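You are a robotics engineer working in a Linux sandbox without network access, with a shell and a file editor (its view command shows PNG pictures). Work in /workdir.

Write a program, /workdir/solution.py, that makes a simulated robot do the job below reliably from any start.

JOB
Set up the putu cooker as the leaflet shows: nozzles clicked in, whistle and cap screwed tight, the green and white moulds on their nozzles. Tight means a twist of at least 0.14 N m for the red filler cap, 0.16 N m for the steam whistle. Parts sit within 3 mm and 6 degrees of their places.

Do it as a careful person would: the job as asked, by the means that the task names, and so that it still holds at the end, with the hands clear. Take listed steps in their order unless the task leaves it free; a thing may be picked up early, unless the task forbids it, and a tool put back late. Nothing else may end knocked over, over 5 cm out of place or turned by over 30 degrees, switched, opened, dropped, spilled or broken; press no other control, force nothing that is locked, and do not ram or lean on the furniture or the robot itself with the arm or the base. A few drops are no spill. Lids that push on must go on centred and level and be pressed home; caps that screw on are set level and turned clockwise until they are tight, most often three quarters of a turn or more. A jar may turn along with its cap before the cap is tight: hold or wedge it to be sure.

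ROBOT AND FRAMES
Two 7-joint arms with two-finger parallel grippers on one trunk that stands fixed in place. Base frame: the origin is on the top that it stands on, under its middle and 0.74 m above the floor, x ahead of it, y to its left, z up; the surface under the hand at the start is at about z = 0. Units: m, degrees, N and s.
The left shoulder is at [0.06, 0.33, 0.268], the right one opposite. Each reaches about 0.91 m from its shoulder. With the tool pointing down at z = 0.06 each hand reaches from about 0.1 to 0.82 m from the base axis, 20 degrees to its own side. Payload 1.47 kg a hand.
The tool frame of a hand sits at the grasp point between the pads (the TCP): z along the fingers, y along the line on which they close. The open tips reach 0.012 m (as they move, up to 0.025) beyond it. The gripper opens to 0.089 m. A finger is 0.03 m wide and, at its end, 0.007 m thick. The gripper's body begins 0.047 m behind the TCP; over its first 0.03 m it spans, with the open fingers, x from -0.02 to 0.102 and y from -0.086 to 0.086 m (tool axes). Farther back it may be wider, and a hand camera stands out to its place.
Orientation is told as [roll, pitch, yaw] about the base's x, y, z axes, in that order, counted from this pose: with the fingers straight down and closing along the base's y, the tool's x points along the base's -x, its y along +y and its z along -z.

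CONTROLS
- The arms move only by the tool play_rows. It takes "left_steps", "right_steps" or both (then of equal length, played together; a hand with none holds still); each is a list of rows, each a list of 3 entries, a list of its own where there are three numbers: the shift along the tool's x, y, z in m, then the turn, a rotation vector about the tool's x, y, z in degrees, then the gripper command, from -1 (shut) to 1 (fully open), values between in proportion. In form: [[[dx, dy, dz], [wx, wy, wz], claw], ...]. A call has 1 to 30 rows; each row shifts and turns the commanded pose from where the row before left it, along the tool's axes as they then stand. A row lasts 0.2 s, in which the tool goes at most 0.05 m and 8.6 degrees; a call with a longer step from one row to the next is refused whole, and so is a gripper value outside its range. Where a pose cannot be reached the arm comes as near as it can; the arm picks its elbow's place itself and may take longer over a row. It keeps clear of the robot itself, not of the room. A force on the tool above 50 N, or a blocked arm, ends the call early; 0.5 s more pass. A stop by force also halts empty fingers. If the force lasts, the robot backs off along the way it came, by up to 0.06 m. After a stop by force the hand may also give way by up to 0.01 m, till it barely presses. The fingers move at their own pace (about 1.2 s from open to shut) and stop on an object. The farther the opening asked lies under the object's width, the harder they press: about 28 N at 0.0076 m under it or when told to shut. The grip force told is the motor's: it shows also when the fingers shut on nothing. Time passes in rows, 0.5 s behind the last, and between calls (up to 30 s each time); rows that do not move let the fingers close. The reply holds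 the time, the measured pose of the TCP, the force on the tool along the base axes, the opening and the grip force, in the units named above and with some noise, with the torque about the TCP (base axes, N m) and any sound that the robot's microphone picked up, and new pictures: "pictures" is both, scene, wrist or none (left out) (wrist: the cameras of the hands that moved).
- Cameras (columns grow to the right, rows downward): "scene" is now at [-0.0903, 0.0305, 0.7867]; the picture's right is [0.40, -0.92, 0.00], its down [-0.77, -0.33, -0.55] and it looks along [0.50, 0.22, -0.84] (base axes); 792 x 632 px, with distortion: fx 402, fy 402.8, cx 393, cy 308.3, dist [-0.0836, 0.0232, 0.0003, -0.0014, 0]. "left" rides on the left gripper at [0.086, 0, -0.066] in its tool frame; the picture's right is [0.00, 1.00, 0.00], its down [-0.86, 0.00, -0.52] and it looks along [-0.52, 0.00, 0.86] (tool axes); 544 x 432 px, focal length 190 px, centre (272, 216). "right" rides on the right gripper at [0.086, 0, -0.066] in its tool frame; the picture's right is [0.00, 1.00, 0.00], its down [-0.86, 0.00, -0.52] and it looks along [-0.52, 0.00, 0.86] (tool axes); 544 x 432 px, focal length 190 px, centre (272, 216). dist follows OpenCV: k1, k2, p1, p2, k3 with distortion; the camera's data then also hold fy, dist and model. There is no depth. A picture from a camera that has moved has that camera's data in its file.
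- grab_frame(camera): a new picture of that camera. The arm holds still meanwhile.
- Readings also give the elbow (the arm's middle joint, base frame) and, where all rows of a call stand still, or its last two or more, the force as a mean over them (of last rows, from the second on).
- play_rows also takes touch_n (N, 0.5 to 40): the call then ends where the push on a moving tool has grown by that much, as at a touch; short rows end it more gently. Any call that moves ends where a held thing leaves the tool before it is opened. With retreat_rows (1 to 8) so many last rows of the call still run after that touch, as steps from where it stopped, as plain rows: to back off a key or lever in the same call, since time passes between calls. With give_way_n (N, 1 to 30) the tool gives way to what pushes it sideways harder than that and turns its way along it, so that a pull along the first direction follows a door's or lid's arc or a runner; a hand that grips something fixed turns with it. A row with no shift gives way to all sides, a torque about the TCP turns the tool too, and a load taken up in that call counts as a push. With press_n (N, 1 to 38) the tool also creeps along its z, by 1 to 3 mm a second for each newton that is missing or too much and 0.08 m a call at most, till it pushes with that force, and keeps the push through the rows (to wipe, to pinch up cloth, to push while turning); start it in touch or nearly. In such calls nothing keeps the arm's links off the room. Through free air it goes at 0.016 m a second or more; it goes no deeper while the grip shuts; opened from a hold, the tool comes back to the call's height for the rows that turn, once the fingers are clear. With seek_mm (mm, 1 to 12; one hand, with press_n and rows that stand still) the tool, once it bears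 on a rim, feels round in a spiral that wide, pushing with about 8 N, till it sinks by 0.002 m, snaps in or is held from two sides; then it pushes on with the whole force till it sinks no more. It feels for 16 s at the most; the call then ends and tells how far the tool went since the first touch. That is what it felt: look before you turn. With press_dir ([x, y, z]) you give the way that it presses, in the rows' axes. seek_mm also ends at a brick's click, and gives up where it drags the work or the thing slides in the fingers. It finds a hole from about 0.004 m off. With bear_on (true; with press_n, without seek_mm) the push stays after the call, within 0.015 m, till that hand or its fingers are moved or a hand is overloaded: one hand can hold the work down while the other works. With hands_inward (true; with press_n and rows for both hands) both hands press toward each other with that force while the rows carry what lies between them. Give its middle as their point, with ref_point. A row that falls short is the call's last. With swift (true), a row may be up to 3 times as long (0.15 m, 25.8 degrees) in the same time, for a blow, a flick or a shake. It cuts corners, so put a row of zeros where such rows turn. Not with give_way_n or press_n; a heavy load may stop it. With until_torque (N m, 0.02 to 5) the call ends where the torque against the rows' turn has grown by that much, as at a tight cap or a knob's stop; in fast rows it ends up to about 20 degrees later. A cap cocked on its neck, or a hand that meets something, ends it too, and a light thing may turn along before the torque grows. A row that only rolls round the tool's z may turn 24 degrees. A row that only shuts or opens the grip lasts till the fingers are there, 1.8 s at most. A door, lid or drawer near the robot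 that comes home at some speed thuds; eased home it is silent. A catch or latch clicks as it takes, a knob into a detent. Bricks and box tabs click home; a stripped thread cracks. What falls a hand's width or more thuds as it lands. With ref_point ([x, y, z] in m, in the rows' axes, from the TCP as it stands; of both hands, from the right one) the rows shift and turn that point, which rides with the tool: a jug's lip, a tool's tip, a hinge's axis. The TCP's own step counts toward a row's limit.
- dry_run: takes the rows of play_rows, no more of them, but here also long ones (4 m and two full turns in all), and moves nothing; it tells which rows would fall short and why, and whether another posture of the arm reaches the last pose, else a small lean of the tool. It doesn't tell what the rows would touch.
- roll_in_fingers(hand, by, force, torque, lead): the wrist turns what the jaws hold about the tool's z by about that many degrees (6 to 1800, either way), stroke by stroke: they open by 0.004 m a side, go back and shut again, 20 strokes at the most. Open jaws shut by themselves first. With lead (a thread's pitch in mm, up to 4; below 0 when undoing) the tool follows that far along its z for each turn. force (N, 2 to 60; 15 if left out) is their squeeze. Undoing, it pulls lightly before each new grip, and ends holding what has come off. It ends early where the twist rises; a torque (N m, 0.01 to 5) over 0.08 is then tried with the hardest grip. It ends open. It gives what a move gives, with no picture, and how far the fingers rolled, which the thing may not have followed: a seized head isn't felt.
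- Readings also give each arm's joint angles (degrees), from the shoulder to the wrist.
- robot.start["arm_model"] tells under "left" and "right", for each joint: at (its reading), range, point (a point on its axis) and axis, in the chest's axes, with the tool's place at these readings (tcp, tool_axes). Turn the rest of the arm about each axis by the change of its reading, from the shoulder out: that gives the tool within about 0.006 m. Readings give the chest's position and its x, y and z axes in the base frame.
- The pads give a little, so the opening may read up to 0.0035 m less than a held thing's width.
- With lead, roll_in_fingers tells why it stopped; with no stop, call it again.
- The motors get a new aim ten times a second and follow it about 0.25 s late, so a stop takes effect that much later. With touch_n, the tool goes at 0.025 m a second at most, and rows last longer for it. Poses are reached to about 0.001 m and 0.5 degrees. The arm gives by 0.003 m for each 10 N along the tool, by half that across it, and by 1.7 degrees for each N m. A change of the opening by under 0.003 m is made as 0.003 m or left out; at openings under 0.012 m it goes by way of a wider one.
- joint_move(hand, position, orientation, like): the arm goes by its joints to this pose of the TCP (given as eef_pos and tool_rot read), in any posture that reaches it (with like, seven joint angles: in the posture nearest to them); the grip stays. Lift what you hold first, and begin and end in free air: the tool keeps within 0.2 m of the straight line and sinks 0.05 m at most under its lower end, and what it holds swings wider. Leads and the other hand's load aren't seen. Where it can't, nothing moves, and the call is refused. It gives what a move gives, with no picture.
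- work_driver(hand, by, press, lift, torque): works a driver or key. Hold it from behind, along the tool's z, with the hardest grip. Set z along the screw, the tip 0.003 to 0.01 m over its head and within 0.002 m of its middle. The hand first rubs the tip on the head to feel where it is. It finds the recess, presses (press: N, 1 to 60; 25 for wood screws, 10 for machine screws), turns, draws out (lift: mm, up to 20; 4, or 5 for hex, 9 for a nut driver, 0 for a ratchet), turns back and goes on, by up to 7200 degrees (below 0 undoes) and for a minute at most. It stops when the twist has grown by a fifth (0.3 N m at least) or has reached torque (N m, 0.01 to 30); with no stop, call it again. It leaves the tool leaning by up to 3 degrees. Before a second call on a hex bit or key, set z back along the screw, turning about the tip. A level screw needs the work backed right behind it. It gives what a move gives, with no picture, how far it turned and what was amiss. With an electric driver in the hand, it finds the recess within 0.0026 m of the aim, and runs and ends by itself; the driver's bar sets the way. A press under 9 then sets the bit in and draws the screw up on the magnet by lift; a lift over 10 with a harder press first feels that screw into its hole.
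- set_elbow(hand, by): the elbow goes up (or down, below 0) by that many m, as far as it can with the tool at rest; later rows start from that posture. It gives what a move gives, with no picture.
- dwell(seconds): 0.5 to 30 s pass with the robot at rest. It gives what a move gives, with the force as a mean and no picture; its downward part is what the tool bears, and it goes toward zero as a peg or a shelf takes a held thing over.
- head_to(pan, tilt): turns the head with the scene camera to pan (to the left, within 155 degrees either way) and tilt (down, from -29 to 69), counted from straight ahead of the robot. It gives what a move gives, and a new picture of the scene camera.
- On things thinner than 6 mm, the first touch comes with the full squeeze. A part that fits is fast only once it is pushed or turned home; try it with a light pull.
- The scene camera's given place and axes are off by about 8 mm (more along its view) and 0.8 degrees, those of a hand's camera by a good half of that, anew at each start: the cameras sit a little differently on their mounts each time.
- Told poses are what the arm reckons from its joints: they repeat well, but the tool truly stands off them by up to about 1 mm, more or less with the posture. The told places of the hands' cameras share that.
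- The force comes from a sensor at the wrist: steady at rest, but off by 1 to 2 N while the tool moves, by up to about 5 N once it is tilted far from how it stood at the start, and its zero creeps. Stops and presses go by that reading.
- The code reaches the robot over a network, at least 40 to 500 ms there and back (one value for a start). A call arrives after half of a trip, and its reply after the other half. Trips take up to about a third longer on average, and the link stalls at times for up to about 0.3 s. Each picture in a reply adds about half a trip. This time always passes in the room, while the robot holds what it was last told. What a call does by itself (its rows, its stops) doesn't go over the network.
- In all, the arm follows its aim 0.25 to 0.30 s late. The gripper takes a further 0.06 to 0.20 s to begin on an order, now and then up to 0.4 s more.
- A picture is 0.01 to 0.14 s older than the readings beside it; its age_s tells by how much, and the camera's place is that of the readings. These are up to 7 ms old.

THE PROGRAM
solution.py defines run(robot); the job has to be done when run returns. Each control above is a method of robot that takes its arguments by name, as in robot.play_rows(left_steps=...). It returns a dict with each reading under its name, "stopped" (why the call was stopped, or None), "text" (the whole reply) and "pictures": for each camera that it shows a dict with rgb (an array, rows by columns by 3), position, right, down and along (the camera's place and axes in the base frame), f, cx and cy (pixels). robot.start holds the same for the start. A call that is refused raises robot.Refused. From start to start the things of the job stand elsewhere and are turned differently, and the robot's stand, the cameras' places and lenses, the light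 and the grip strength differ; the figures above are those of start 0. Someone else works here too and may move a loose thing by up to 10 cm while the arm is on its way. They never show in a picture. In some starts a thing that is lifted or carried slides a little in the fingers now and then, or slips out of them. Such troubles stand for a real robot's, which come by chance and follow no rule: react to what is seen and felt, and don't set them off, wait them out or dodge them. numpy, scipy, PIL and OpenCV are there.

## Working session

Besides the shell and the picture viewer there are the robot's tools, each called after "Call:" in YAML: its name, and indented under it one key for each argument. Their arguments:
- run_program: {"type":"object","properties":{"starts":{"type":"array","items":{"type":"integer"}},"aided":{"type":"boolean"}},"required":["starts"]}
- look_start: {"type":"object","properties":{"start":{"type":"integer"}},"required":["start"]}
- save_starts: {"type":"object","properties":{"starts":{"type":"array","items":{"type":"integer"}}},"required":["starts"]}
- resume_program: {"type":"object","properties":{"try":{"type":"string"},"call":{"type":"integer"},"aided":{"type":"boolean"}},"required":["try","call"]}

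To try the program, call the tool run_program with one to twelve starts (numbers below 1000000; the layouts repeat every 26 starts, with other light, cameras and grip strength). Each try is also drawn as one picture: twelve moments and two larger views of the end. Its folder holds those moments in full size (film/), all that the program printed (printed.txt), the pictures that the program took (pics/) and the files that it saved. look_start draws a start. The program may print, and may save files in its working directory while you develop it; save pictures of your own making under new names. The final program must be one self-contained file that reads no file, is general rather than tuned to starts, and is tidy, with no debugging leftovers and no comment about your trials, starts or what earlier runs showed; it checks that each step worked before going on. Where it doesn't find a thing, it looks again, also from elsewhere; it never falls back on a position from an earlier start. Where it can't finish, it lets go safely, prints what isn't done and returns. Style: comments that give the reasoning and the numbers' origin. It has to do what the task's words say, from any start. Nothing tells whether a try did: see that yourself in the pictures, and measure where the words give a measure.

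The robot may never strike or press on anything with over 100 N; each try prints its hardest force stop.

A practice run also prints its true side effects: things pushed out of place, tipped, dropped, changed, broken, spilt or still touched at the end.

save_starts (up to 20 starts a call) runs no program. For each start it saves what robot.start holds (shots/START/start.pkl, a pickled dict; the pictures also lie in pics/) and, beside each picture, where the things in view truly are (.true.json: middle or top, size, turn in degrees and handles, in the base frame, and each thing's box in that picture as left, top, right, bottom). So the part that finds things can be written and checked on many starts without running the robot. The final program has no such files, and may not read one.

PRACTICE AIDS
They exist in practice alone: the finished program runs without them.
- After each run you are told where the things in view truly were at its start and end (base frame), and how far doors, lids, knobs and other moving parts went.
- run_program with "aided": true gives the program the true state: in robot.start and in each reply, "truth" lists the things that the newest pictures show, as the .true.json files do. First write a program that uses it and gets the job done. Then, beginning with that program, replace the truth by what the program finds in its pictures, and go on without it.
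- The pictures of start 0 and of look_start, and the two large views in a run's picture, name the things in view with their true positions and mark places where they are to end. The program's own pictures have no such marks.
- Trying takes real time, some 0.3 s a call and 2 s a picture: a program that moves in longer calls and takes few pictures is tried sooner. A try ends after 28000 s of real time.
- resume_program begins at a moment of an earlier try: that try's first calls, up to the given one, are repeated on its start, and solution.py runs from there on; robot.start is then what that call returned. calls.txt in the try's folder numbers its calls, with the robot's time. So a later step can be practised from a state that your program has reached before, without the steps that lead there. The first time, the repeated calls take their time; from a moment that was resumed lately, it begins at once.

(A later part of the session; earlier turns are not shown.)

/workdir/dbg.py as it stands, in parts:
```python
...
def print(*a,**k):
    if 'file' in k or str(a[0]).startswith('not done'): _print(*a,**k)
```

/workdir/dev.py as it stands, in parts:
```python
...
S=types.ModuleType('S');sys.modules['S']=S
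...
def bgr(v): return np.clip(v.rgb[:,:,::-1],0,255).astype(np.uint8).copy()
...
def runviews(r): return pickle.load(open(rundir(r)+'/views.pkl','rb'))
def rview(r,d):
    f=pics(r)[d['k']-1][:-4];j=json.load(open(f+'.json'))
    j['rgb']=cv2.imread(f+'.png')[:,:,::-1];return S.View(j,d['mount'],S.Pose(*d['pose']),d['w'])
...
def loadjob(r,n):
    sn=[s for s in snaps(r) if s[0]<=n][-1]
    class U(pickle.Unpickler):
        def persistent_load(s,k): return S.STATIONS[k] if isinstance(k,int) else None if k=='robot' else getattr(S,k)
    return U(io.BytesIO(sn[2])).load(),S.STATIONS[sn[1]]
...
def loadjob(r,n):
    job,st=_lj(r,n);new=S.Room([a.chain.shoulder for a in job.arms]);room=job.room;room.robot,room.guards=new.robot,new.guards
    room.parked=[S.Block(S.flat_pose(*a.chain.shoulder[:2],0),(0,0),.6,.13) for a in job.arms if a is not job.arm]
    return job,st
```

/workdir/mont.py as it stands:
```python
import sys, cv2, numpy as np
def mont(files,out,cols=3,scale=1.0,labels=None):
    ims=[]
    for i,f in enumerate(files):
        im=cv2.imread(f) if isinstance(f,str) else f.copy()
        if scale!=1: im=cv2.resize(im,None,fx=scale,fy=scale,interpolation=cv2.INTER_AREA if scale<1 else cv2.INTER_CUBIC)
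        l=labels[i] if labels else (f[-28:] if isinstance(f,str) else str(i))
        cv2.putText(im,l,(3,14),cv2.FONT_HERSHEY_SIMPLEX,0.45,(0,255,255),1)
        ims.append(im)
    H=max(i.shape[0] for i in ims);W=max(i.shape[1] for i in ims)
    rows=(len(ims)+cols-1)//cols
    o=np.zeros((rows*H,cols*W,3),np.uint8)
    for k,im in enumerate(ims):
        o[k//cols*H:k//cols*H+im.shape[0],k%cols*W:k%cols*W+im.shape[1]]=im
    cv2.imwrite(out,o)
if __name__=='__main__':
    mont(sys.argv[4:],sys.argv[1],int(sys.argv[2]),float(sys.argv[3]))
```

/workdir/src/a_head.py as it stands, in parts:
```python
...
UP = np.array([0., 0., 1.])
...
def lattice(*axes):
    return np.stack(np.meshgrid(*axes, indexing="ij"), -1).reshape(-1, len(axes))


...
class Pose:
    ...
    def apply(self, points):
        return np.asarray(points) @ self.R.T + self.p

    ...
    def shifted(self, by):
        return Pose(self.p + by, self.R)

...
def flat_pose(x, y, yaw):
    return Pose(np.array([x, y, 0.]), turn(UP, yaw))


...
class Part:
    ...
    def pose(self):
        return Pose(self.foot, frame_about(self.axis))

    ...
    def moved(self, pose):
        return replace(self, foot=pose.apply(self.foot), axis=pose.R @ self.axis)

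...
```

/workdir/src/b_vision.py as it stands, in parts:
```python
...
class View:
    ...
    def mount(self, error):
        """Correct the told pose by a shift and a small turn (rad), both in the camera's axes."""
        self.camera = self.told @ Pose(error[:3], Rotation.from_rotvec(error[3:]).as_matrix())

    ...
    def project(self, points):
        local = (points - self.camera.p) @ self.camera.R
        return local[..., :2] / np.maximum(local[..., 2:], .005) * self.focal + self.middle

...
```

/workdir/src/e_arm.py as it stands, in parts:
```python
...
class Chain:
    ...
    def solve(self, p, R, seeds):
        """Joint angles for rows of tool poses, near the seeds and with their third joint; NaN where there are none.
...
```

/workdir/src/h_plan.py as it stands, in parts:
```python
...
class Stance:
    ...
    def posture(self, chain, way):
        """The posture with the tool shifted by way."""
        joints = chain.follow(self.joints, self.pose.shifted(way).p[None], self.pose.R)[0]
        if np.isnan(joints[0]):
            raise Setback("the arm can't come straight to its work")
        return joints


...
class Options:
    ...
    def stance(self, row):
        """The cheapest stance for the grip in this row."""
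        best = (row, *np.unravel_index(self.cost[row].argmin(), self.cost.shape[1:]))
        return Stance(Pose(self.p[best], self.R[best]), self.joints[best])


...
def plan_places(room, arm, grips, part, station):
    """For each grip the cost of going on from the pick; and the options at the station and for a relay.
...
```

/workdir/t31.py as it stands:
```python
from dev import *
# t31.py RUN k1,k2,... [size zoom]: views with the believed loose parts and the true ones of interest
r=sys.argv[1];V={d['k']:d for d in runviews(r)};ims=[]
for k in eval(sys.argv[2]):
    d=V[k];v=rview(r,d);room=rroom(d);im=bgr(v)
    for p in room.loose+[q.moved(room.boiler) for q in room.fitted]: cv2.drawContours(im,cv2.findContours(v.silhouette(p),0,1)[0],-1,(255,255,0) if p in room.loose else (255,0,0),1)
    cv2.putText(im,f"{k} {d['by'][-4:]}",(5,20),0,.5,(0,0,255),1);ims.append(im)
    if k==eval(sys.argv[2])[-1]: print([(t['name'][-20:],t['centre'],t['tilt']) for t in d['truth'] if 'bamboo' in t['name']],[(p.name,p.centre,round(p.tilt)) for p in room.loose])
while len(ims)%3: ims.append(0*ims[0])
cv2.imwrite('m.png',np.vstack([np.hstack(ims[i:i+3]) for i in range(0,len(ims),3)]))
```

Call:
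run_program:
  starts: [55,56,57,58,59,60,61,62,63,64,65,66]
  aided: true

```text
start 55: the program ran to its end; ended at 1100 s after 542 calls; force stops 0; side effects: none; picture: runs/039_start55/film.png
truly, at the start (base frame, m): putu boiler middle [0.377, 0.14, 0.052], turned -93.0 degrees; bamboo mould of green dough middle [0.378, -0.105, 0.042], turned -81.0 degrees; bamboo mould of white dough middle [0.457, -0.092, 0.042], turned -81.0 degrees; bamboo mould of white dough middle [0.469, -0.171, 0.042], turned -81.0 degrees; bamboo mould of green dough middle [0.39, -0.184, 0.042], turned -81.0 degrees; steam nozzle middle [0.189, 0.526, 0.019], turned 124.0 degrees; steam nozzle middle [0.303, 0.399, 0.027], turned -11.0 degrees; steam nozzle middle [0.41, 0.438, 0.029], turned -96.0 degrees; steam nozzle middle [0.287, 0.536, 0.029], turned -61.0 degrees; red filler cap middle [0.458, 0.312, 0.019], turned 170.0 degrees; steam whistle middle [0.487, 0.361, 0.017], turned -46.0 degrees; leaflet middle [0.648, 0.014, 0.133], turned -91.0 degrees; mould tray middle [0.424, -0.138, 0.007], turned -81.0 degrees; packed snack box middle [0.651, 0.4, 0.229], turned -90.0 degrees
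truly, at the end (base frame, m): putu boiler middle [0.377, 0.14, 0.052], turned -93.0 degrees; bamboo mould of green dough middle [0.418, 0.137, 0.14], turned 148.0 degrees; bamboo mould of white dough middle [0.422, 0.21, 0.14], turned 10.0 degrees; bamboo mould of white dough middle [0.338, 0.142, 0.14], turned 55.0 degrees; bamboo mould of green dough middle [0.341, 0.215, 0.14], turned 54.0 degrees; steam nozzle middle [0.341, 0.214, 0.106], turned 168.0 degrees; steam nozzle middle [0.421, 0.21, 0.106], turned -89.0 degrees; steam nozzle middle [0.417, 0.138, 0.106], turned -169.0 degrees; steam nozzle middle [0.337, 0.142, 0.106], turned -169.0 degrees; red filler cap middle [0.332, 0.071, 0.094], turned -38.0 degrees; steam whistle middle [0.415, 0.364, 0.021], turned -161.0 degrees; red checked towel middle [0.101, -0.532, 0.023], its own corners [[0.197, -0.478, 0.01], [0.129, -0.556, 0.001], [0.009, -0.62, 0.001], [0.134, -0.478, 0.02]], 20% lying open
not done: the whistle at [0.072  0.0452] from the boiler's middle

start 56: the program ran to its end; ended at 1345 s after 628 calls; force stops 0; side effects: none; picture: runs/039_start56/film.png
truly, at the start (base frame, m): putu boiler middle [0.378, 0.131, 0.052], turned -93.0 degrees; bamboo mould of green dough middle [0.405, -0.084, 0.042], turned -92.0 degrees; bamboo mould of white dough middle [0.485, -0.086, 0.042], turned -92.0 degrees; bamboo mould of white dough middle [0.482, -0.166, 0.042], turned -92.0 degrees; bamboo mould of green dough middle [0.402, -0.164, 0.042], turned -92.0 degrees; steam nozzle middle [0.449, 0.524, 0.029], turned -126.0 degrees; steam nozzle middle [0.427, 0.41, 0.029], turned 98.0 degrees; steam nozzle middle [0.458, 0.332, 0.029], turned 123.0 degrees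; steam nozzle middle [0.197, 0.62, 0.016], turned -76.0 degrees; red filler cap middle [0.326, 0.308, 0.019], turned 83.0 degrees; steam whistle middle [0.18, 0.387, 0.016], turned -156.0 degrees; leaflet middle [0.648, 0.023, 0.133], turned -90.0 degrees; packed snack box middle [0.651, 0.4, 0.229], turned -90.0 degrees; packed snack box middle [0.655, 0.596, 0.174], turned -87.0 degrees; mould tray middle [0.443, -0.125, 0.007], turned -92.0 degrees; nozzle board middle [0.335, 0.425, 0.012], turned -90.0 degrees
truly, at the end (base frame, m): putu boiler middle [0.378, 0.131, 0.052], turned -93.0 degrees; bamboo mould of green dough middle [0.418, 0.13, 0.14], turned 149.0 degrees; bamboo mould of white dough middle [0.423, 0.201, 0.14], turned -32.0 degrees; bamboo mould of white dough middle [0.338, 0.133, 0.14], turned 44.0 degrees; bamboo mould of green dough middle [0.342, 0.205, 0.14], turned 43.0 degrees; steam nozzle middle [0.342, 0.205, 0.106], turned 70.0 degrees; steam nozzle middle [0.418, 0.129, 0.106], turned 54.0 degrees; steam nozzle middle [0.422, 0.201, 0.106], turned 167.0 degrees; steam nozzle middle [0.338, 0.133, 0.106], turned 134.0 degrees; red filler cap middle [0.332, 0.061, 0.094], turned -138.0 degrees; steam whistle middle [0.419, 0.057, 0.121], turned -55.0 degrees; red checked towel middle [0.101, -0.532, 0.023], its own corners [[0.197, -0.478, 0.01], [0.129, -0.556, 0.001], [0.009, -0.62, 0.001], [0.134, -0.478, 0.02]], 20% lying open

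start 57: the program ran to its end; ended at 1638 s after 659 calls; force stops 0; side effects: none; picture: runs/039_start57/film.png
truly, at the start (base frame, m): putu boiler middle [0.341, 0.04, 0.052], turned -22.0 degrees; bamboo mould of green dough middle [0.398, -0.163, 0.042], turned -93.0 degrees; bamboo mould of white dough middle [0.478, -0.167, 0.042], turned -93.0 degrees; bamboo mould of white dough middle [0.474, -0.247, 0.042], turned -93.0 degrees; bamboo mould of green dough middle [0.394, -0.243, 0.042], turned -93.0 degrees; steam nozzle middle [0.278, 0.262, 0.029], turned 42.0 degrees; steam nozzle middle [0.347, 0.22, 0.029], turned -101.0 degrees; steam nozzle middle [0.429, 0.437, 0.029], turned -111.0 degrees; steam nozzle middle [0.374, 0.302, 0.029], turned -172.0 degrees; red filler cap middle [0.46, 0.357, 0.019], turned 43.0 degrees; steam whistle middle [0.183, 0.339, 0.019], turned -179.0 degrees; mould tray middle [0.436, -0.205, 0.007], turned -93.0 degrees; leaflet middle [0.646, -0.122, 0.133], turned -90.0 degrees; packed snack box middle [0.659, 0.685, 0.229], turned -87.0 degrees; packed snack box middle [0.659, 0.688, 0.174], turned -88.0 degrees; packed snack box middle [0.655, 0.496, 0.174], turned -87.0 degrees
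truly, at the end (base frame, m): putu boiler middle [0.341, 0.04, 0.052], turned -22.0 degrees; bamboo mould of green dough middle [0.356, 0.078, 0.14], turned -137.0 degrees; bamboo mould of white dough middle [0.29, 0.104, 0.14], turned 40.0 degrees; bamboo mould of white dough middle [0.327, 0.004, 0.14], turned 117.0 degrees; bamboo mould of green dough middle [0.26, 0.03, 0.14], turned 102.0 degrees; steam nozzle middle [0.326, 0.003, 0.106], turned 163.0 degrees; steam nozzle middle [0.289, 0.104, 0.106], turned 138.0 degrees; steam nozzle middle [0.259, 0.03, 0.106], turned 71.0 degrees; steam nozzle middle [0.356, 0.077, 0.106], turned -122.0 degrees; red filler cap middle [0.392, -0.026, 0.094], turned 145.0 degrees; steam whistle middle [0.425, 0.055, 0.121], turned 52.0 degrees; red checked towel middle [0.101, -0.632, 0.023], its own corners [[0.197, -0.578, 0.01], [0.129, -0.656, 0.001], [0.009, -0.72, 0.001], [0.134, -0.578, 0.02]], 20% lying open

start 58: the program ran to its end; ended at 1246 s after 583 calls; force stops 1, the hardest at 50 N; side effects: none; picture: runs/039_start58/film.png
truly, at the start (base frame, m): putu boiler middle [0.345, 0.131, 0.052], turned -88.0 degrees; bamboo mould of green dough middle [0.381, -0.092, 0.042], turned -80.0 degrees; bamboo mould of white dough middle [0.459, -0.078, 0.042], turned -80.0 degrees; bamboo mould of white dough middle [0.474, -0.157, 0.042], turned -80.0 degrees; bamboo mould of green dough middle [0.395, -0.171, 0.042], turned -80.0 degrees; steam nozzle middle [0.389, 0.544, 0.029], turned -131.0 degrees; steam nozzle middle [0.32, 0.315, 0.029], turned 125.0 degrees; steam nozzle middle [0.288, 0.446, 0.029], turned 158.0 degrees; steam nozzle middle [0.45, 0.408, 0.029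], turned 65.0 degrees; red filler cap middle [0.422, 0.338, 0.019], turned -111.0 degrees; steam whistle middle [0.464, 0.479, 0.021], turned 111.0 degrees; packed snack box middle [0.651, 0.4, 0.229], turned -90.0 degrees; packed snack box middle [0.661, 0.398, 0.174], turned -92.0 degrees; leaflet middle [0.65, -0.02, 0.133], turned -91.0 degrees; packed snack box middle [0.655, 0.596, 0.174], turned -87.0 degrees; nozzle board middle [0.335, 0.425, 0.012], turned -90.0 degrees
truly, at the end (base frame, m): putu boiler middle [0.345, 0.131, 0.052], turned -88.0 degrees; bamboo mould of green dough middle [0.386, 0.131, 0.14], turned -124.0 degrees; bamboo mould of white dough middle [0.383, 0.204, 0.14], turned 10.0 degrees; bamboo mould of white dough middle [0.307, 0.128, 0.14], turned 71.0 degrees; bamboo mould of green dough middle [0.303, 0.2, 0.14], turned 55.0 degrees; steam nozzle middle [0.305, 0.129, 0.106], turned 47.0 degrees; steam nozzle middle [0.382, 0.204, 0.106], turned -86.0 degrees; steam nozzle middle [0.302, 0.201, 0.106], turned -80.0 degrees; steam nozzle middle [0.385, 0.132, 0.106], turned 111.0 degrees; red filler cap middle [0.306, 0.057, 0.094], turned 24.0 degrees; steam whistle middle [0.393, 0.061, 0.121], turned -54.0 degrees; red checked towel middle [0.101, -0.532, 0.023], its own corners [[0.197, -0.478, 0.01], [0.129, -0.556, 0.001], [0.009, -0.62, 0.001], [0.134, -0.478, 0.02]], 20% lying open

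start 59: the program ran to its end; ended at 1762 s after 771 calls; force stops 0; side effects: none; picture: runs/039_start59/film.png
truly, at the start (base frame, m): putu boiler middle [0.368, 0.095, 0.052], turned -85.0 degrees; bamboo mould of green dough middle [0.383, -0.133, 0.042], turned -83.0 degrees; bamboo mould of white dough middle [0.462, -0.124, 0.042], turned -83.0 degrees; bamboo mould of white dough middle [0.472, -0.203, 0.042], turned -83.0 degrees; bamboo mould of green dough middle [0.393, -0.213, 0.042], turned -83.0 degrees; steam nozzle middle [0.299, 0.3, 0.029], turned -113.0 degrees; steam nozzle middle [0.238, 0.254, 0.029], turned -93.0 degrees; steam nozzle middle [0.184, 0.425, 0.019], turned -125.0 degrees; steam nozzle middle [0.317, 0.499, 0.029], turned 53.0 degrees; red filler cap middle [0.419, 0.474, 0.019], turned 92.0 degrees; steam whistle middle [0.434, 0.283, 0.021], turned 126.0 degrees; packed snack box middle [0.651, 0.35, 0.229], turned -90.0 degrees; leaflet middle [0.642, 0.001, 0.133], turned -89.0 degrees; packed snack box middle [0.661, 0.348, 0.174], turned -92.0 degrees; packed snack box middle [0.654, 0.546, 0.174], turned -87.0 degrees; mould tray middle [0.428, -0.168, 0.007], turned -83.0 degrees
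truly, at the end (base frame, m): putu boiler middle [0.339, 0.093, 0.052], turned -86.0 degrees; bamboo mould of green dough middle [0.379, 0.096, 0.14], turned -128.0 degrees; bamboo mould of white dough middle [0.374, 0.168, 0.14], turned -68.0 degrees; bamboo mould of white dough middle [0.299, 0.091, 0.14], turned 145.0 degrees; bamboo mould of green dough middle [0.294, 0.162, 0.14], turned 52.0 degrees; steam nozzle middle [0.379, 0.096, 0.106], turned 52.0 degrees; steam nozzle middle [0.374, 0.168, 0.106], turned 44.0 degrees; steam nozzle middle [0.294, 0.162, 0.106], turned 11.0 degrees; steam nozzle middle [0.299, 0.09, 0.106], turned 161.0 degrees; red filler cap middle [0.302, 0.018, 0.094], turned 75.0 degrees; steam whistle middle [0.389, 0.024, 0.121], turned 19.0 degrees; red checked towel middle [0.101, -0.581, 0.023], its own corners [[0.197, -0.528, 0.01], [0.129, -0.606, 0.001], [0.009, -0.67, 0.001], [0.134, -0.528, 0.02]], 20% lying open

start 60: the program ran to its end; ended at 1242 s after 565 calls; force stops 0; side effects: none; picture: runs/039_start60/film.png
truly, at the start (base frame, m): putu boiler middle [0.239, 0.479, 0.052], turned -88.0 degrees; bamboo mould of green dough middle [0.217, 0.259, 0.042], turned -88.0 degrees; bamboo mould of white dough middle [0.297, 0.262, 0.042], turned -88.0 degrees; bamboo mould of white dough middle [0.3, 0.182, 0.042], turned -88.0 degrees; bamboo mould of green dough middle [0.22, 0.179, 0.042], turned -88.0 degrees; steam nozzle middle [0.342, 0.861, 0.019], turned -147.0 degrees; steam nozzle middle [0.035, 0.743, 0.019], turned -78.0 degrees; steam nozzle middle [0.09, 0.914, 0.019], turned -93.0 degrees; steam nozzle middle [0.179, 0.785, 0.027], turned -142.0 degrees; red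 filler cap middle [0.128, 0.655, 0.019], turned 106.0 degrees; steam whistle middle [0.231, 0.694, 0.021], turned 7.0 degrees; banana leaf bundle middle [0.505, -0.11, 0.164], turned -91.0 degrees; nozzle board middle [0.185, 0.775, 0.012], turned -90.0 degrees; banana leaf bundle middle [0.505, -0.11, 0.012], turned -89.0 degrees; leaflet middle [0.484, 0.315, 0.133], turned -95.0 degrees; packed snack box middle [0.501, 0.75, 0.229], turned -90.0 degrees
truly, at the end (base frame, m): putu boiler middle [0.237, 0.477, 0.052], turned -87.0 degrees; bamboo mould of green dough middle [0.277, 0.478, 0.14], turned -178.0 degrees; bamboo mould of white dough middle [0.274, 0.551, 0.14], turned 17.0 degrees; bamboo mould of white dough middle [0.198, 0.474, 0.14], turned 137.0 degrees; bamboo mould of green dough middle [0.194, 0.546, 0.141], turned 47.0 degrees; steam nozzle middle [0.194, 0.546, 0.106], turned -26.0 degrees; steam nozzle middle [0.197, 0.475, 0.106], turned 87.0 degrees; steam nozzle middle [0.274, 0.551, 0.106], turned 163.0 degrees; red filler cap middle [0.199, 0.403, 0.094], turned -42.0 degrees; steam whistle middle [0.286, 0.407, 0.121], turned -67.0 degrees; nozzle board middle [0.185, 0.775, 0.012], turned -90.0 degrees

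start 61: the program ran to its end; ended at 1222 s after 587 calls; force stops 0; side effects: none; picture: runs/039_start61/film.png
truly, at the start (base frame, m): putu boiler middle [0.361, 0.138, 0.052], turned -90.0 degrees; bamboo mould of green dough middle [0.402, -0.079, 0.042], turned -93.0 degrees; bamboo mould of white dough middle [0.482, -0.083, 0.042], turned -93.0 degrees; bamboo mould of white dough middle [0.478, -0.162, 0.042], turned -93.0 degrees; bamboo mould of green dough middle [0.398, -0.159, 0.042], turned -93.0 degrees; steam nozzle middle [0.442, 0.372, 0.029], turned -70.0 degrees; steam nozzle middle [0.464, 0.472, 0.019], turned -115.0 degrees; steam nozzle middle [0.434, 0.56, 0.029], turned 15.0 degrees; steam nozzle middle [0.185, 0.349, 0.029], turned 49.0 degrees; red filler cap middle [0.279, 0.332, 0.019], turned -79.0 degrees; steam whistle middle [0.17, 0.461, 0.018], turned 129.0 degrees; nozzle board middle [0.314, 0.45, 0.012], turned -90.0 degrees; packed snack box middle [0.651, 0.4, 0.229], turned -90.0 degrees; packed snack box middle [0.655, 0.596, 0.174], turned -87.0 degrees; packed snack box middle [0.661, 0.398, 0.174], turned -92.0 degrees; leaflet middle [0.655, -0.028, 0.133], turned -89.0 degrees
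truly, at the end (base frame, m): putu boiler middle [0.361, 0.138, 0.052], turned -90.0 degrees; bamboo mould of green dough middle [0.4, 0.138, 0.14], turned 150.0 degrees; bamboo mould of white dough middle [0.402, 0.209, 0.14], turned -3.0 degrees; bamboo mould of white dough middle [0.32, 0.139, 0.14], turned 42.0 degrees; bamboo mould of green dough middle [0.322, 0.21, 0.141], turned 43.0 degrees; steam nozzle middle [0.401, 0.21, 0.106], turned -25.0 degrees; steam nozzle middle [0.321, 0.21, 0.106], turned 5.0 degrees; steam nozzle middle [0.321, 0.138, 0.106], turned -165.0 degrees; steam nozzle middle [0.401, 0.138, 0.106], turned 126.0 degrees; red filler cap middle [0.318, 0.066, 0.094], turned 39.0 degrees; steam whistle middle [0.405, 0.066, 0.121], turned -54.0 degrees; red checked towel middle [0.101, -0.532, 0.023], its own corners [[0.197, -0.478, 0.01], [0.129, -0.556, 0.001], [0.009, -0.62, 0.001], [0.134, -0.478, 0.02]], 20% lying open

start 62: the program ran to its end; ended at 1460 s after 611 calls; force stops 0; side effects: none; picture: runs/039_start62/film.png
truly, at the start (base frame, m): putu boiler middle [0.331, 0.001, 0.052], turned 177.0 degrees; bamboo mould of green dough middle [0.369, -0.238, 0.042], turned -103.0 degrees; bamboo mould of white dough middle [0.447, -0.256, 0.042], turned -103.0 degrees; bamboo mould of white dough middle [0.429, -0.334, 0.042], turned -103.0 degrees; bamboo mould of green dough middle [0.351, -0.315, 0.042], turned -103.0 degrees; steam nozzle middle [0.449, 0.383, 0.029], turned 150.0 degrees; steam nozzle middle [0.357, 0.195, 0.029], turned -168.0 degrees; steam nozzle middle [0.358, 0.38, 0.029], turned -111.0 degrees; steam nozzle middle [0.427, 0.241, 0.029], turned 40.0 degrees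; red filler cap middle [0.209, 0.233, 0.019], turned -166.0 degrees; steam whistle middle [0.209, 0.352, 0.021], turned -68.0 degrees; packed snack box middle [0.651, 0.25, 0.229], turned -90.0 degrees; leaflet middle [0.641, -0.133, 0.133], turned -93.0 degrees; packed snack box middle [0.661, 0.248, 0.174], turned -92.0 degrees; mould tray middle [0.399, -0.286, 0.007], turned -103.0 degrees; nozzle board middle [0.345, 0.276, 0.012], turned -88.0 degrees
truly, at the end (base frame, m): putu boiler middle [0.332, 0.001, 0.052], turned 177.0 degrees; bamboo mould of green dough middle [0.33, -0.039, 0.14], turned 61.0 degrees; bamboo mould of white dough middle [0.401, -0.043, 0.14], turned -74.0 degrees; bamboo mould of white dough middle [0.335, 0.041, 0.14], turned -73.0 degrees; bamboo mould of green dough middle [0.406, 0.037, 0.14], turned -88.0 degrees; steam nozzle middle [0.334, 0.041, 0.106], turned -125.0 degrees; steam nozzle middle [0.401, -0.044, 0.106], turned 26.0 degrees; steam nozzle middle [0.406, 0.036, 0.106], turned -158.0 degrees; steam nozzle middle [0.329, -0.039, 0.106], turned -79.0 degrees; red filler cap middle [0.262, 0.047, 0.094], turned 31.0 degrees; steam whistle middle [0.257, -0.04, 0.121], turned 65.0 degrees; red checked towel middle [0.101, -0.682, 0.023], its own corners [[0.197, -0.628, 0.01], [0.129, -0.706, 0.001], [0.009, -0.77, 0.001], [0.134, -0.628, 0.02]], 20% lying open

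start 63: the program ran to its end; ended at 1346 s after 558 calls; force stops 0; side effects: none; picture: runs/039_start63/film.png
truly, at the start (base frame, m): putu boiler middle [0.355, 0.138, 0.052], turned -93.0 degrees; bamboo mould of green dough middle [0.374, -0.104, 0.042], turned -75.0 degrees; bamboo mould of white dough middle [0.451, -0.083, 0.042], turned -75.0 degrees; bamboo mould of white dough middle [0.472, -0.161, 0.042], turned -75.0 degrees; bamboo mould of green dough middle [0.394, -0.181, 0.042], turned -75.0 degrees; steam nozzle middle [0.358, 0.536, 0.029], turned 153.0 degrees; steam nozzle middle [0.235, 0.564, 0.019], turned -103.0 degrees; steam nozzle middle [0.278, 0.481, 0.029], turned -69.0 degrees; steam nozzle middle [0.235, 0.334, 0.029], turned 147.0 degrees; red filler cap middle [0.441, 0.32, 0.019], turned -16.0 degrees; steam whistle middle [0.436, 0.386, 0.021], turned -123.0 degrees; leaflet middle [0.655, -0.03, 0.133], turned -90.0 degrees; mould tray middle [0.423, -0.132, 0.007], turned -75.0 degrees; packed snack box middle [0.651, 0.4, 0.229], turned -90.0 degrees
truly, at the end (base frame, m): putu boiler middle [0.355, 0.138, 0.052], turned -93.0 degrees; bamboo mould of green dough middle [0.396, 0.135, 0.14], turned 150.0 degrees; bamboo mould of white dough middle [0.4, 0.207, 0.14], turned 15.0 degrees; bamboo mould of white dough middle [0.315, 0.141, 0.14], turned 60.0 degrees; bamboo mould of green dough middle [0.32, 0.212, 0.14], turned 60.0 degrees; steam nozzle middle [0.319, 0.212, 0.106], turned -83.0 degrees; steam nozzle middle [0.315, 0.14, 0.106], turned 75.0 degrees; steam nozzle middle [0.395, 0.136, 0.106], turned -128.0 degrees; steam nozzle middle [0.399, 0.208, 0.106], turned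 -138.0 degrees; red filler cap middle [0.309, 0.068, 0.094], turned 116.0 degrees; steam whistle middle [0.396, 0.064, 0.121], turned -52.0 degrees; red checked towel middle [0.101, -0.532, 0.023], its own corners [[0.197, -0.478, 0.01], [0.129, -0.556, 0.001], [0.009, -0.62, 0.001], [0.134, -0.478, 0.02]], 20% lying open

start 64: the program ran to its end; ended at 1858 s after 782 calls; force stops 0; side effects: none; picture: runs/039_start64/film.png
truly, at the start (base frame, m): putu boiler middle [0.39, 0.049, 0.052], turned -90.0 degrees; bamboo mould of green dough middle [0.385, -0.178, 0.042], turned -93.0 degrees; bamboo mould of white dough middle [0.465, -0.182, 0.042], turned -93.0 degrees; bamboo mould of white dough middle [0.461, -0.262, 0.042], turned -93.0 degrees; bamboo mould of green dough middle [0.381, -0.258, 0.042], turned -93.0 degrees; steam nozzle middle [0.425, 0.366, 0.029], turned 14.0 degrees; steam nozzle middle [0.359, 0.239, 0.029], turned -8.0 degrees; steam nozzle middle [0.302, 0.32, 0.027], turned 33.0 degrees; steam nozzle middle [0.178, 0.419, 0.019], turned 49.0 degrees; red filler cap middle [0.498, 0.276, 0.017], turned 56.0 degrees; steam whistle middle [0.375, 0.304, 0.021], turned -97.0 degrees; packed snack box middle [0.651, 0.3, 0.229], turned -90.0 degrees; packed snack box middle [0.661, 0.298, 0.174], turned -92.0 degrees; nozzle board middle [0.342, 0.335, 0.012], turned -85.0 degrees; packed snack box middle [0.655, 0.496, 0.174], turned -87.0 degrees; leaflet middle [0.655, -0.106, 0.133], turned -90.0 degrees
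truly, at the end (base frame, m): 
not done: the cap at [ 0.072 -0.042] from the boiler's middle

start 65: the program ran to its end; ended at 1399 s after 624 calls; force stops 1, the hardest at 50 N; side effects: none; picture: runs/039_start65/film.png
truly, at the start (base frame, m): putu boiler middle [0.383, 0.048, 0.052], turned -89.0 degrees; bamboo mould of green dough middle [0.402, -0.18, 0.042], turned -94.0 degrees; bamboo mould of white dough middle [0.481, -0.186, 0.042], turned -94.0 degrees; bamboo mould of white dough middle [0.475, -0.266, 0.042], turned -94.0 degrees; bamboo mould of green dough middle [0.395, -0.259, 0.042], turned -94.0 degrees; steam nozzle middle [0.494, 0.272, 0.019], turned 105.0 degrees; steam nozzle middle [0.309, 0.454, 0.019], turned 102.0 degrees; steam nozzle middle [0.391, 0.361, 0.029], turned 101.0 degrees; steam nozzle middle [0.178, 0.317, 0.019], turned 102.0 degrees; red filler cap middle [0.327, 0.244, 0.019], turned -39.0 degrees; steam whistle middle [0.206, 0.22, 0.021], turned 153.0 degrees; packed snack box middle [0.651, 0.3, 0.229], turned -90.0 degrees; nozzle board middle [0.335, 0.325, 0.012], turned -90.0 degrees; packed snack box middle [0.661, 0.298, 0.174], turned -92.0 degrees; leaflet middle [0.651, -0.12, 0.133], turned -90.0 degrees; packed snack box middle [0.654, 0.496, 0.174], turned -87.0 degrees
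truly, at the end (base frame, m): putu boiler middle [0.384, 0.048, 0.052], turned -89.0 degrees; bamboo mould of green dough middle [0.425, 0.048, 0.14], turned 146.0 degrees; bamboo mould of white dough middle [0.423, 0.121, 0.14], turned -35.0 degrees; bamboo mould of white dough middle [0.344, 0.048, 0.14], turned 131.0 degrees; bamboo mould of green dough middle [0.342, 0.12, 0.14], turned 35.0 degrees; steam nozzle middle [0.422, 0.121, 0.106], turned 165.0 degrees; steam nozzle middle [0.344, 0.047, 0.106], turned 73.0 degrees; steam nozzle middle [0.423, 0.049, 0.106], turned -64.0 degrees; steam nozzle middle [0.342, 0.119, 0.106], turned 27.0 degrees; red filler cap middle [0.343, -0.025, 0.094], turned 98.0 degrees; steam whistle middle [0.43, -0.023, 0.121], turned 116.0 degrees; red checked towel middle [0.101, -0.631, 0.023], its own corners [[0.197, -0.578, 0.01], [0.129, -0.656, 0.001], [0.009, -0.72, 0.001], [0.134, -0.578, 0.02]], 20% lying open

start 66: the program ran to its end; ended at 1392 s after 570 calls; force stops 0; side effects: none; picture: runs/039_start66/film.png
truly, at the start (base frame, m): putu boiler middle [0.375, 0.105, 0.052], turned -169.0 degrees; bamboo mould of green dough middle [0.382, -0.077, 0.042], turned -89.0 degrees; bamboo mould of white dough middle [0.462, -0.076, 0.042], turned -89.0 degrees; bamboo mould of white dough middle [0.464, -0.156, 0.042], turned -89.0 degrees; bamboo mould of green dough middle [0.384, -0.157, 0.042], turned -89.0 degrees; steam nozzle middle [0.305, 0.311, 0.019], turned 68.0 degrees; steam nozzle middle [0.282, 0.4, 0.029], turned 30.0 degrees; steam nozzle middle [0.18, 0.44, 0.019], turned 48.0 degrees; steam nozzle middle [0.462, 0.54, 0.029], turned -97.0 degrees; red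 filler cap middle [0.467, 0.39, 0.019], turned 57.0 degrees; steam whistle middle [0.239, 0.556, 0.021], turned 76.0 degrees; leaflet middle [0.655, 0.024, 0.133], turned -90.0 degrees; mould tray middle [0.423, -0.117, 0.007], turned -89.0 degrees; packed snack box middle [0.651, 0.4, 0.229], turned -90.0 degrees; packed snack box middle [0.661, 0.398, 0.174], turned -92.0 degrees
truly, at the end (base frame, m): putu boiler middle [0.375, 0.106, 0.052], turned -170.0 degrees; bamboo mould of green dough middle [0.384, 0.066, 0.14], turned 76.0 degrees; bamboo mould of white dough middle [0.453, 0.079, 0.14], turned -149.0 degrees; bamboo mould of white dough middle [0.368, 0.145, 0.14], turned 16.0 degrees; bamboo mould of green dough middle [0.439, 0.158, 0.14], turned -29.0 degrees; steam nozzle middle [0.453, 0.079, 0.106], turned 37.0 degrees; steam nozzle middle [0.382, 0.066, 0.106], turned -91.0 degrees; steam nozzle middle [0.439, 0.158, 0.106], turned 1.0 degrees; steam nozzle middle [0.368, 0.145, 0.106], turned 7.0 degrees; red filler cap middle [0.296, 0.134, 0.094], turned 43.0 degrees; steam whistle middle [0.312, 0.048, 0.121], turned -134.0 degrees; red checked towel middle [0.101, -0.532, 0.023], its own corners [[0.197, -0.478, 0.01], [0.129, -0.556, 0.001], [0.009, -0.62, 0.001], [0.134, -0.478, 0.02]], 20% lying open
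```

```bash
cd /workdir; python3 - <<'E'
import re
for s,a,b in ((55,95,330),(64,30,330)):
    print('==',s);last=None;n=0
    for l in open(f'/workdir/runs/039_start{s}/log.txt'):
        m=re.match(r'\[(\d+) ',l)
        if m and not a<=int(m[1])<=b: continue
        key=l.split(']',1)[-1][:60]
        if key==last: continue
        last=key;n+=1
        if n<28: print(l.rstrip()[:200])
E
```

```text
== 55
[95 p21 255s]  rolled 862 62 [0.3321 0.071  0.1146] True
[97 p21 271s]  rolled 1 1 [0.3315 0.071  0.115 ] True
[104 p23 280s]  inspect cap 0.0854 score 0.98 err[-0.6 -0.2 -0.5] tilt 0.0/0 B[0.3769 0.1407] -92.82 err[-0.1  0.7]
[116 p26 299s] found whistle [0.4872 0.3606 0.0163] 111 err[ 0.2 -0.4 -0.7] tilt 111.2/111
[130 p27 329s]  closed  left w 0.0252 pitch -110 cost 1.19 lean 1 [ -6.  10.   2. 138.  -2.  32. 166.]
[130 p27 329s] SETBACK  w 0.0252 whistle the arm can't come straight to its work @ ['deliver', 'put_down', 'posture']
[133 p27 366s]   touch 3 False foot 0.0377 [-0.1  0.3 -0.1]
[135 p27 369s]  relayed [0.4162 0.3606 0.0268] 111
[145 p32 381s] calibrate left True [-0.0006  0.0021  0.0006 -0.0069  0.0052  0.0032]
[153 p35 392s] found nozzle [0.3029 0.3986 0.0268] 34 err[-0.1 -0.4 -0.2] tilt 34.5/35
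[162 p36 417s]  closed  left w 0.0232 pitch -10 cost 0.48 lean 25 [ -31.  -21.    0.  174.   50.   33. -124.]
[166 p37 421s]  sight () True prior err[-0.  -0.5 -0.1] tilt 0.2/1 score 0.6 dfoot [-0.2  0.3  0. ] dpitch -0.1 err[-0.2 -0.2 -0.1] tilt 0.3/1 B[0.3767 0.1401] -92.87 err[-0.3  0.1]
[168 p37 425s]   touch 3 False foot 0.096 [ 0.  -0.2 -0.1]
[169 p37 428s]   touch 15 True foot 0.0919 [-5.5  2.4 12.6]
[177 p39 440s]  inspect nozzle 0.0915 score 0.84 err[-0.5  0.2 -0.7] tilt 0.0/1 B[0.377  0.1402] -92.78 err[0.  0.2]
[186 p40 459s]   touch 20 False foot 0.0917 [-0.1 -0.2  1.1]
[187 p40 463s]    heard snap play_rows
[187 p40 463s]   touch 30 True foot 0.0877 [-5.5  2.2 16.2]
[195 p42 475s]  inspect nozzle 0.087 score 0.86 err[-0.2  0.3 -0.2] tilt 0.0/0 B[0.3773 0.1403] -92.82 err[0.3 0.3]
[202 p45 486s] found nozzle [0.4093 0.4376 0.0293] 0 err[-0.7 -0.4  0.3] tilt 0.0/0
[209 p46 500s]  closed  left w 0.0228 pitch 0 cost 0.33 lean 0 [ -15.    0.   -2.  150.    0.   29. -122.]
[212 p47 505s]  sight () True prior err[-0.1  0.1  0.7] tilt 0.2/1 score 0.47 dfoot [-0.1  0.1  0. ] dpitch -0.0 err[0.  0.2 0.6] tilt 0.2/1 B[0.3772 0.1405] -92.86 err[0.2 0.5]
[214 p47 508s]   touch 3 False foot 0.0971 [ 0.1  0.5 -0.5]
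[215 p47 511s]   touch 15 True foot 0.0925 [-2.4  3.7 10.9]
[224 p49 525s]  inspect nozzle 0.0927 score 0.7 err[-0.9  0.6  0.5] tilt 0.0/3 B[0.3771 0.1405] -92.74 err[0.1 0.5]
[233 p50 546s]   touch 20 False foot 0.0924 [-0.5  0.9  1.6]
[234 p50 549s]    heard snap play_rows
== 64
[38 p13 99s] survey B[0.3896 0.0486] -90.08 err[-0.4 -0.4] back 0.548 tray [ 0.421  -0.2204  0.    ] 10 [('green mould', [0.382, -0.178, 0.041], 0), ('green mould', [0.378, -0.259, 0.042], 0), ('white
[52 p16 127s] found cap [0.4965 0.2759 0.0175] 33 err[-1.5 -0.1  0.5] tilt 32.7/32
[66 p17 159s]  closed  left w 0.0355 pitch -40 cost 0.67 lean 8 [   9.   11.   -2.  142.   -4.   19. -164.]
[67 p17 161s]    STOPPED play_rows stopped in row 1 (left hand): the held thing left the tool; the commanded pose is now the measured one
[67 p17 161s] SETBACK  w 0.0 cap the arm was stopped on its way: stopped in row 1 (left hand): the held thing left the tool; the commanded pose is now the measured one @ ['deliver', 'travel']
[93 p25 208s]  searched [('green mould', [0.382, -0.178, 0.041], 0), ('green mould', [0.378, -0.259, 0.042], 0), ('white mould', [0.46, -0.262, 0.041], 0), ('white mould', [0.463, -0.183, 0.04], 0), (
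[115 p28 251s] found cap [0.5443 0.2691 0.0091] 0
[115 p28 251s] SETBACK  w 0.0 cap there is no way to get at it @ ['pick_up', 'push_clear', 'slide_boiler']
[126 p31 280s] found cap [0.5445 0.2685 0.0086] 0
[126 p31 280s] SETBACK  w 0.0 cap there is no way to get at it @ ['pick_up', 'push_clear', 'slide_boiler']
[144 p34 324s] found cap [0.5442 0.2687 0.0093] 0
[144 p34 324s] SETBACK  w 0.0 cap there is no way to get at it @ ['pick_up', 'push_clear', 'slide_boiler']
[154 p39 349s] calibrate left True [0.0021 0.0011 0.0053 0.0023 0.0029 0.0013]
[170 p42 379s] found cap [0.5442 0.2686 0.0097] 0
[170 p42 379s] SETBACK  w 0.0 cap there is no way to get at it @ ['pick_up', 'push_clear', 'slide_boiler']
[179 p45 401s] found cap [0.5445 0.2685 0.0086] 0
[179 p45 401s] SETBACK  w 0.0 cap there is no way to get at it @ ['pick_up', 'push_clear', 'slide_boiler']
[188 p48 428s] found cap [0.5447 0.2683 0.0086] 0
[188 p48 428s] SETBACK  w 0.0 cap there is no way to get at it @ ['pick_up', 'push_clear', 'slide_boiler']
[206 p51 470s] found cap [0.5442 0.269  0.0092] 0
[206 p51 470s] SETBACK  w 0.0 cap there is no way to get at it @ ['pick_up', 'push_clear', 'slide_boiler']
[220 p56 500s] calibrate left True [0.0018 0.0007 0.0052 0.0005 0.0051 0.0012]
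[238 p59 534s] found cap [0.5443 0.2689 0.0094] 0
[238 p59 534s] SETBACK  w 0.0 cap there is no way to get at it @ ['pick_up', 'push_clear', 'slide_boiler']
[248 p62 556s] found cap [0.5442 0.2688 0.009 ] 0
[248 p62 556s] SETBACK  w 0.0 cap there is no way to get at it @ ['pick_up', 'push_clear', 'slide_boiler']
[261 p65 589s] found cap [0.5441 0.2689 0.0095] 0
```

```bash
cd /workdir && grep -c "can't come straight" runs/039_start55/log.txt; for s in 56 57 58 59 60 61 62 63 65 66; do echo "== $s"; grep -E "SETBACK|STOPPED.*force|REFUSED|PUSHED|heard (thud|crack)" runs/039_start$s/log.txt | cut -c1-130; done; tail -4 runs/039_start64/log.txt | cut -c1-250; python3 t31.py 039_start64 "(26,27,28)" > /dev/null
```

```text
12
== 56
== 57
[282 p52 816s]    heard thud joint_move
[282 p52 816s] SETBACK  w 0.0 nozzle the arm was stopped on its way: stopped (left hand): the held thing left the tool; the comman
== 58
[388 p71 902s]    STOPPED play_rows stopped in row 13 (left hand): the force on the tool passed its limit at 50 N (the readings ar
== 59
[142 p34 385s] SETBACK  w 0.0 whistle the arm was stopped on its way: stopped (left hand): the held thing left the tool; the comma
[194 p46 506s]    heard thud joint_move
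[194 p46 506s] SETBACK  w 0.0 whistle the arm was stopped on its way: stopped (left hand): the held thing left the tool; the comma
[237 p55 590s]  PUSHED whistle [0.5182 0.2382 0.0128] -> [0.5182 0.2382 0.0128]
[256 p58 634s]  PUSHED whistle [0.5181 0.2383 0.0123] -> [0.507  0.1807 0.0123]
[298 p65 720s] SETBACK  w 0.0 whistle it slipped out of the fingers @ ['deliver', 'put_down', 'carry']
[533 p113 1289s] SETBACK  w 0.0 nozzle the arm was stopped on its way: stopped (left hand): the held thing left the tool; the comm
== 60
[78 p20 146s]    REFUSED joint_move it found no way there; nothing moved [ -85.  -41.   33.  152. -157.  -66.  141.] from [ -85.  
[79 p20 148s]    REFUSED joint_move it found no way there; nothing moved [ -85.  -41.   33.  152. -157.  -66.  141.] from [ -85.  
[80 p20 149s]    REFUSED joint_move it found no way there; nothing moved [ -85.  -41.   33.  152. -157.  -66.  141.] from [ -85.  
[81 p20 150s]    REFUSED joint_move it found no way there; nothing moved [ -85.  -41.   33.  152. -157.  -66.  141.] from [ -85.  
== 61
[127 p27 332s]    REFUSED joint_move it found no way there; nothing moved [-64. -35.   7. 126. -82. -12. 161.] from [-101.  -35.  
== 62
[118 p29 348s]  PUSHED whistle [0.1717 0.3203 0.0133] -> [0.1843 0.255  0.0133]
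[356 p73 920s] SETBACK  w 0.0348 nozzle the fingers didn't close on it as they should @ ['pick_up']
== 63
== 65
[117 p27 312s]    heard thud joint_move
[117 p27 312s] SETBACK  w 0.0 whistle the arm was stopped on its way: stopped (left hand): the held thing left the tool; the comma
[329 p66 829s]    STOPPED play_rows stopped in row 6 (left hand): the force on the tool passed its limit at 50 N (the readings are
== 66
[766 p166 1822s]  inspect green mould 0.1025 score 0.97  B[0.3897 0.0494] -90.09
[772 p168 1836s]  inspect green mould 0.1034 score 0.92  B[0.3894 0.0493] -90.19
[777 p170 1845s]  inspect white mould 0.1026 score 0.89  B[0.3896 0.0496] -90.15
[782 p170 1858s] end cpu 228
```

View /workdir/m.png

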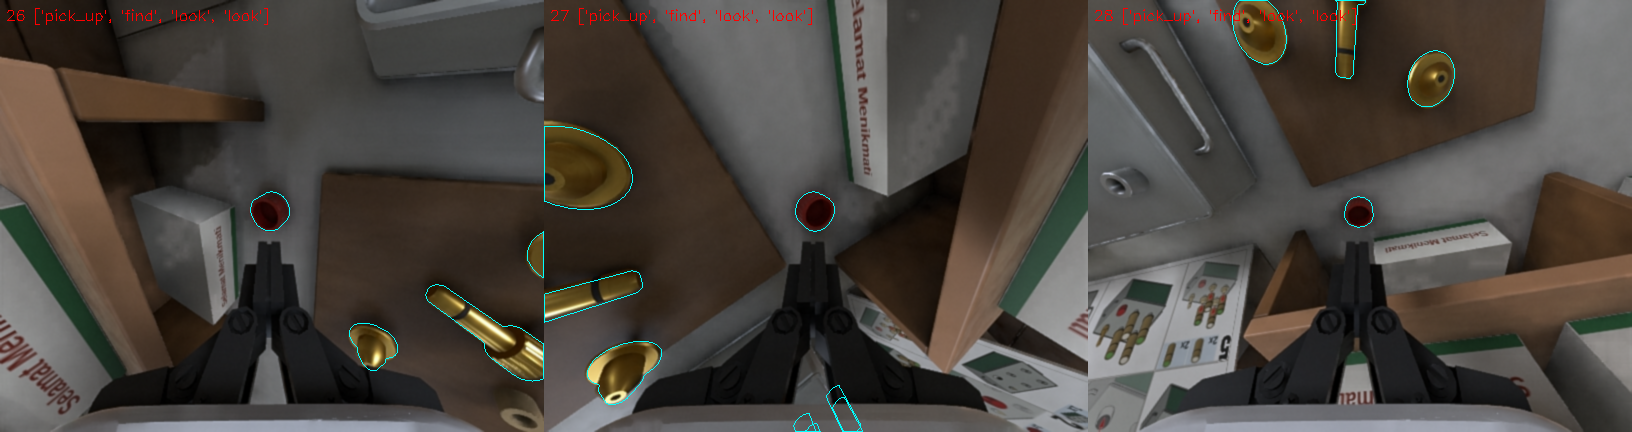

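```bash
cd /workdir
cat > t49.py <<'E'
from dev import *
r='039_start64';V={d['k']:d for d in runviews(r)};job,st=loadjob(r,130);room=job.room;print(room.back,room.shelf)
def box(x0,x1,y0,y1,z0,z1):
    c=S.lattice([x0,x1],[y0,y1],[z0,z1]);return [(a,b) for i,a in enumerate(c) for b in c[:i] if (a!=b).sum()==1]
E=box(.558,.60,.175,.815,.128,.146)+box(.563,.60,.177,.195,0,.128)+box(.563,.60,.486,.504,0,.128)+box(.563,.60,.795,.813,0,.128)
ims=[]
for k in eval(sys.argv[1]):
    v=rview(r,V[k]);v.mount(V[28]['mount']);im=bgr(v)
    for a,b in E:
        P=np.linspace(a,b,30);P=P[((P-v.camera.p)@v.camera.R[:,2])>.02]
        if len(P)>1: cv2.polylines(im,[np.round(v.project(P)).astype(np.int32)],False,(255,255,0),1)
    ims.append(im)
cv2.imwrite('m.png',np.hstack(ims))
E
python3 t49.py "(1,28,12)"; cat > t50.py <<'E'
from dev import *
job,st=loadjob('039_start55',130);room,arm=job.room,job.arm
grip=S.replace(job.grip,held=arm.held)
cost,fitting,relay=S.plan_places(room,arm,[grip],arm.held.moved(arm.pose),st);s=relay.stance(0);print(cost,s.joints.round(),s.pose.p,np.sort(relay.cost.ravel())[:4])
for h in (.01,.02,.03,.04,.05,.06): print(h,arm.chain.solve(s.pose.shifted(h*S.UP).p[None],s.pose.R,s.joints).round())
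print(arm.chain.low,arm.chain.high)
E
python3 t50.py
```

```text
0.5479400921111297 0.1397974446880738
[11.4149] [ 57. -18.   0. 177.  45.  11. 104.] [0.2163 0.1195 0.0363] [11.4149 15.1731 25.6445 25.6709]
0.01 [[nan nan nan nan nan nan nan]]
0.02 [[nan nan nan nan nan nan nan]]
0.03 [[nan nan nan nan nan nan nan]]
0.04 [[nan nan nan nan nan nan nan]]
0.05 [[nan nan nan nan nan nan nan]]
0.06 [[ 49. -39.   0. 178.  19.  32. 123.]]
[-175. -116. -175.   -3. -175.  -95. -175.] [175. 118. 175. 181. 175. 178. 175.]
```

View /workdir/m.png

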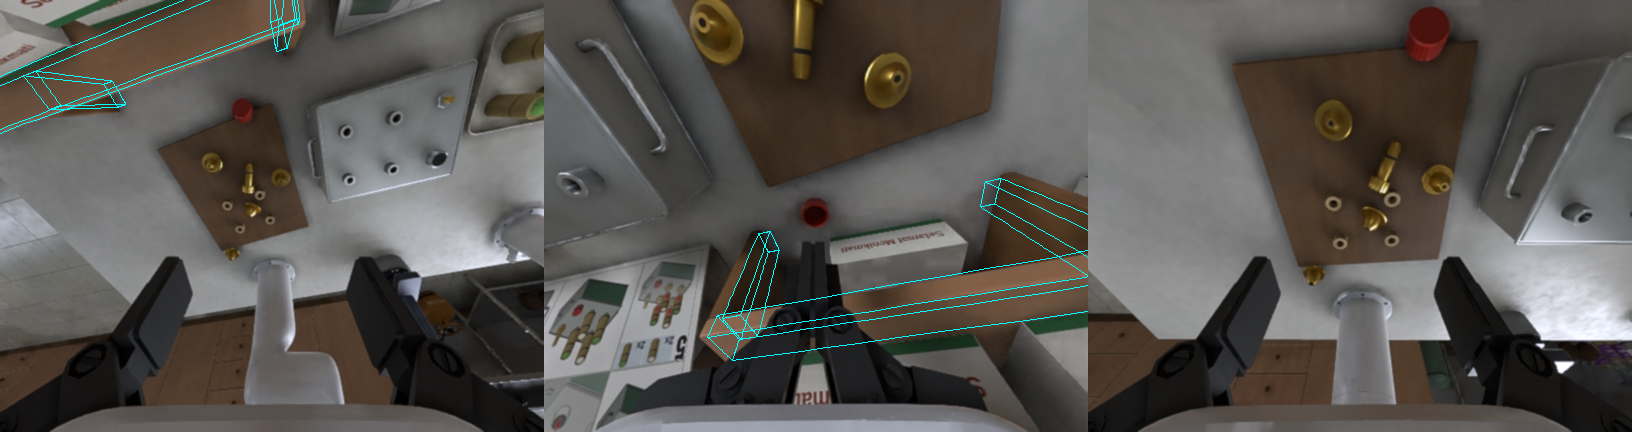

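```bash
cd /workdir && cat > t51.py <<'E'
from dev import *
out=[]
for d in sorted(glob.glob('runs/03[789]*')):
    r=d.split('/')[1];job,st=loadjob(r,60);room=job.room
    T=[t for v in runviews(r)[:6] for t in v['truth'] or [] if 'snack' in t['name'] and abs(t['centre'][2]-.229)<.002]
    L=[t for v in runviews(r)[:6] for t in v['truth'] or [] if 'leaflet' in t['name']]
    t=min(T,key=lambda t:t['centre'][1]);x0,y0=t['centre'][0]-.093,t['centre'][1]-.125
    l=L[0];c=S.flat_pose(*l['centre'][:2],l['yaw']).apply(S.lattice([-.21,.21],[-.0965],[0]))
    out.append([room.back-x0,room.shelf-y0,c[:,0].min()-x0,c[:,1].max()-y0,c[:,1].min()-y0])
o=np.array(out)*1e3
for k,n in enumerate(('back','shelf','leaf x','leaf ymax','leaf ymin')): print(n,np.sort(o[:,k]).round().astype(int))
print({(t['name'],tuple(t['centre']),tuple(t['size'])) for v in runviews('039_start55') for t in v['truth'] or [] if t['centre'][0]>.55 and t['centre'][2]<.1})
E
python3 t51.py
```

```text
back [-23 -20 -17 -17 -16 -16 -16 -15 -15 -14 -13 -13 -13 -13 -12 -12 -12 -12 -12 -12 -11 -11 -10  -9  -9  -8  -2]
shelf [-42 -39 -39 -35 -34 -34 -34 -33 -33 -32 -31 -30 -30 -30 -29 -29 -28 -26 -23 -22 -22 -21 -20 -19 -19 -18 -18]
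leaf x [-38 -27 -24 -20 -19 -19 -16 -15 -15 -13 -12 -12 -12 -10  -9  -9  -8  -7  -4  -4  -4  -4  -3  -2   0   0   0]
leaf ymax [-139 -116  -99  -99  -99  -95  -95  -95  -92  -90  -87  -85  -84  -83  -75  -75  -75  -71  -56  -49  -45  -43  -42  -41  -30  -16  -14]
leaf ymin [-559 -536 -519 -519 -519 -515 -515 -515 -511 -510 -507 -505 -503 -503 -495 -495 -495 -491 -476 -469 -465 -463 -462 -461 -450 -436 -434]
{('packed snack box', (0.647, 0.779, 0.028), (0.16, 0.12, 0.055)), ('packed snack box', (0.66, 0.454, 0.028), (0.16, 0.12, 0.055)), ('banana leaf bundle', (0.655, -0.46, 0.012), (0.27, 0.15, 0.024))}
```

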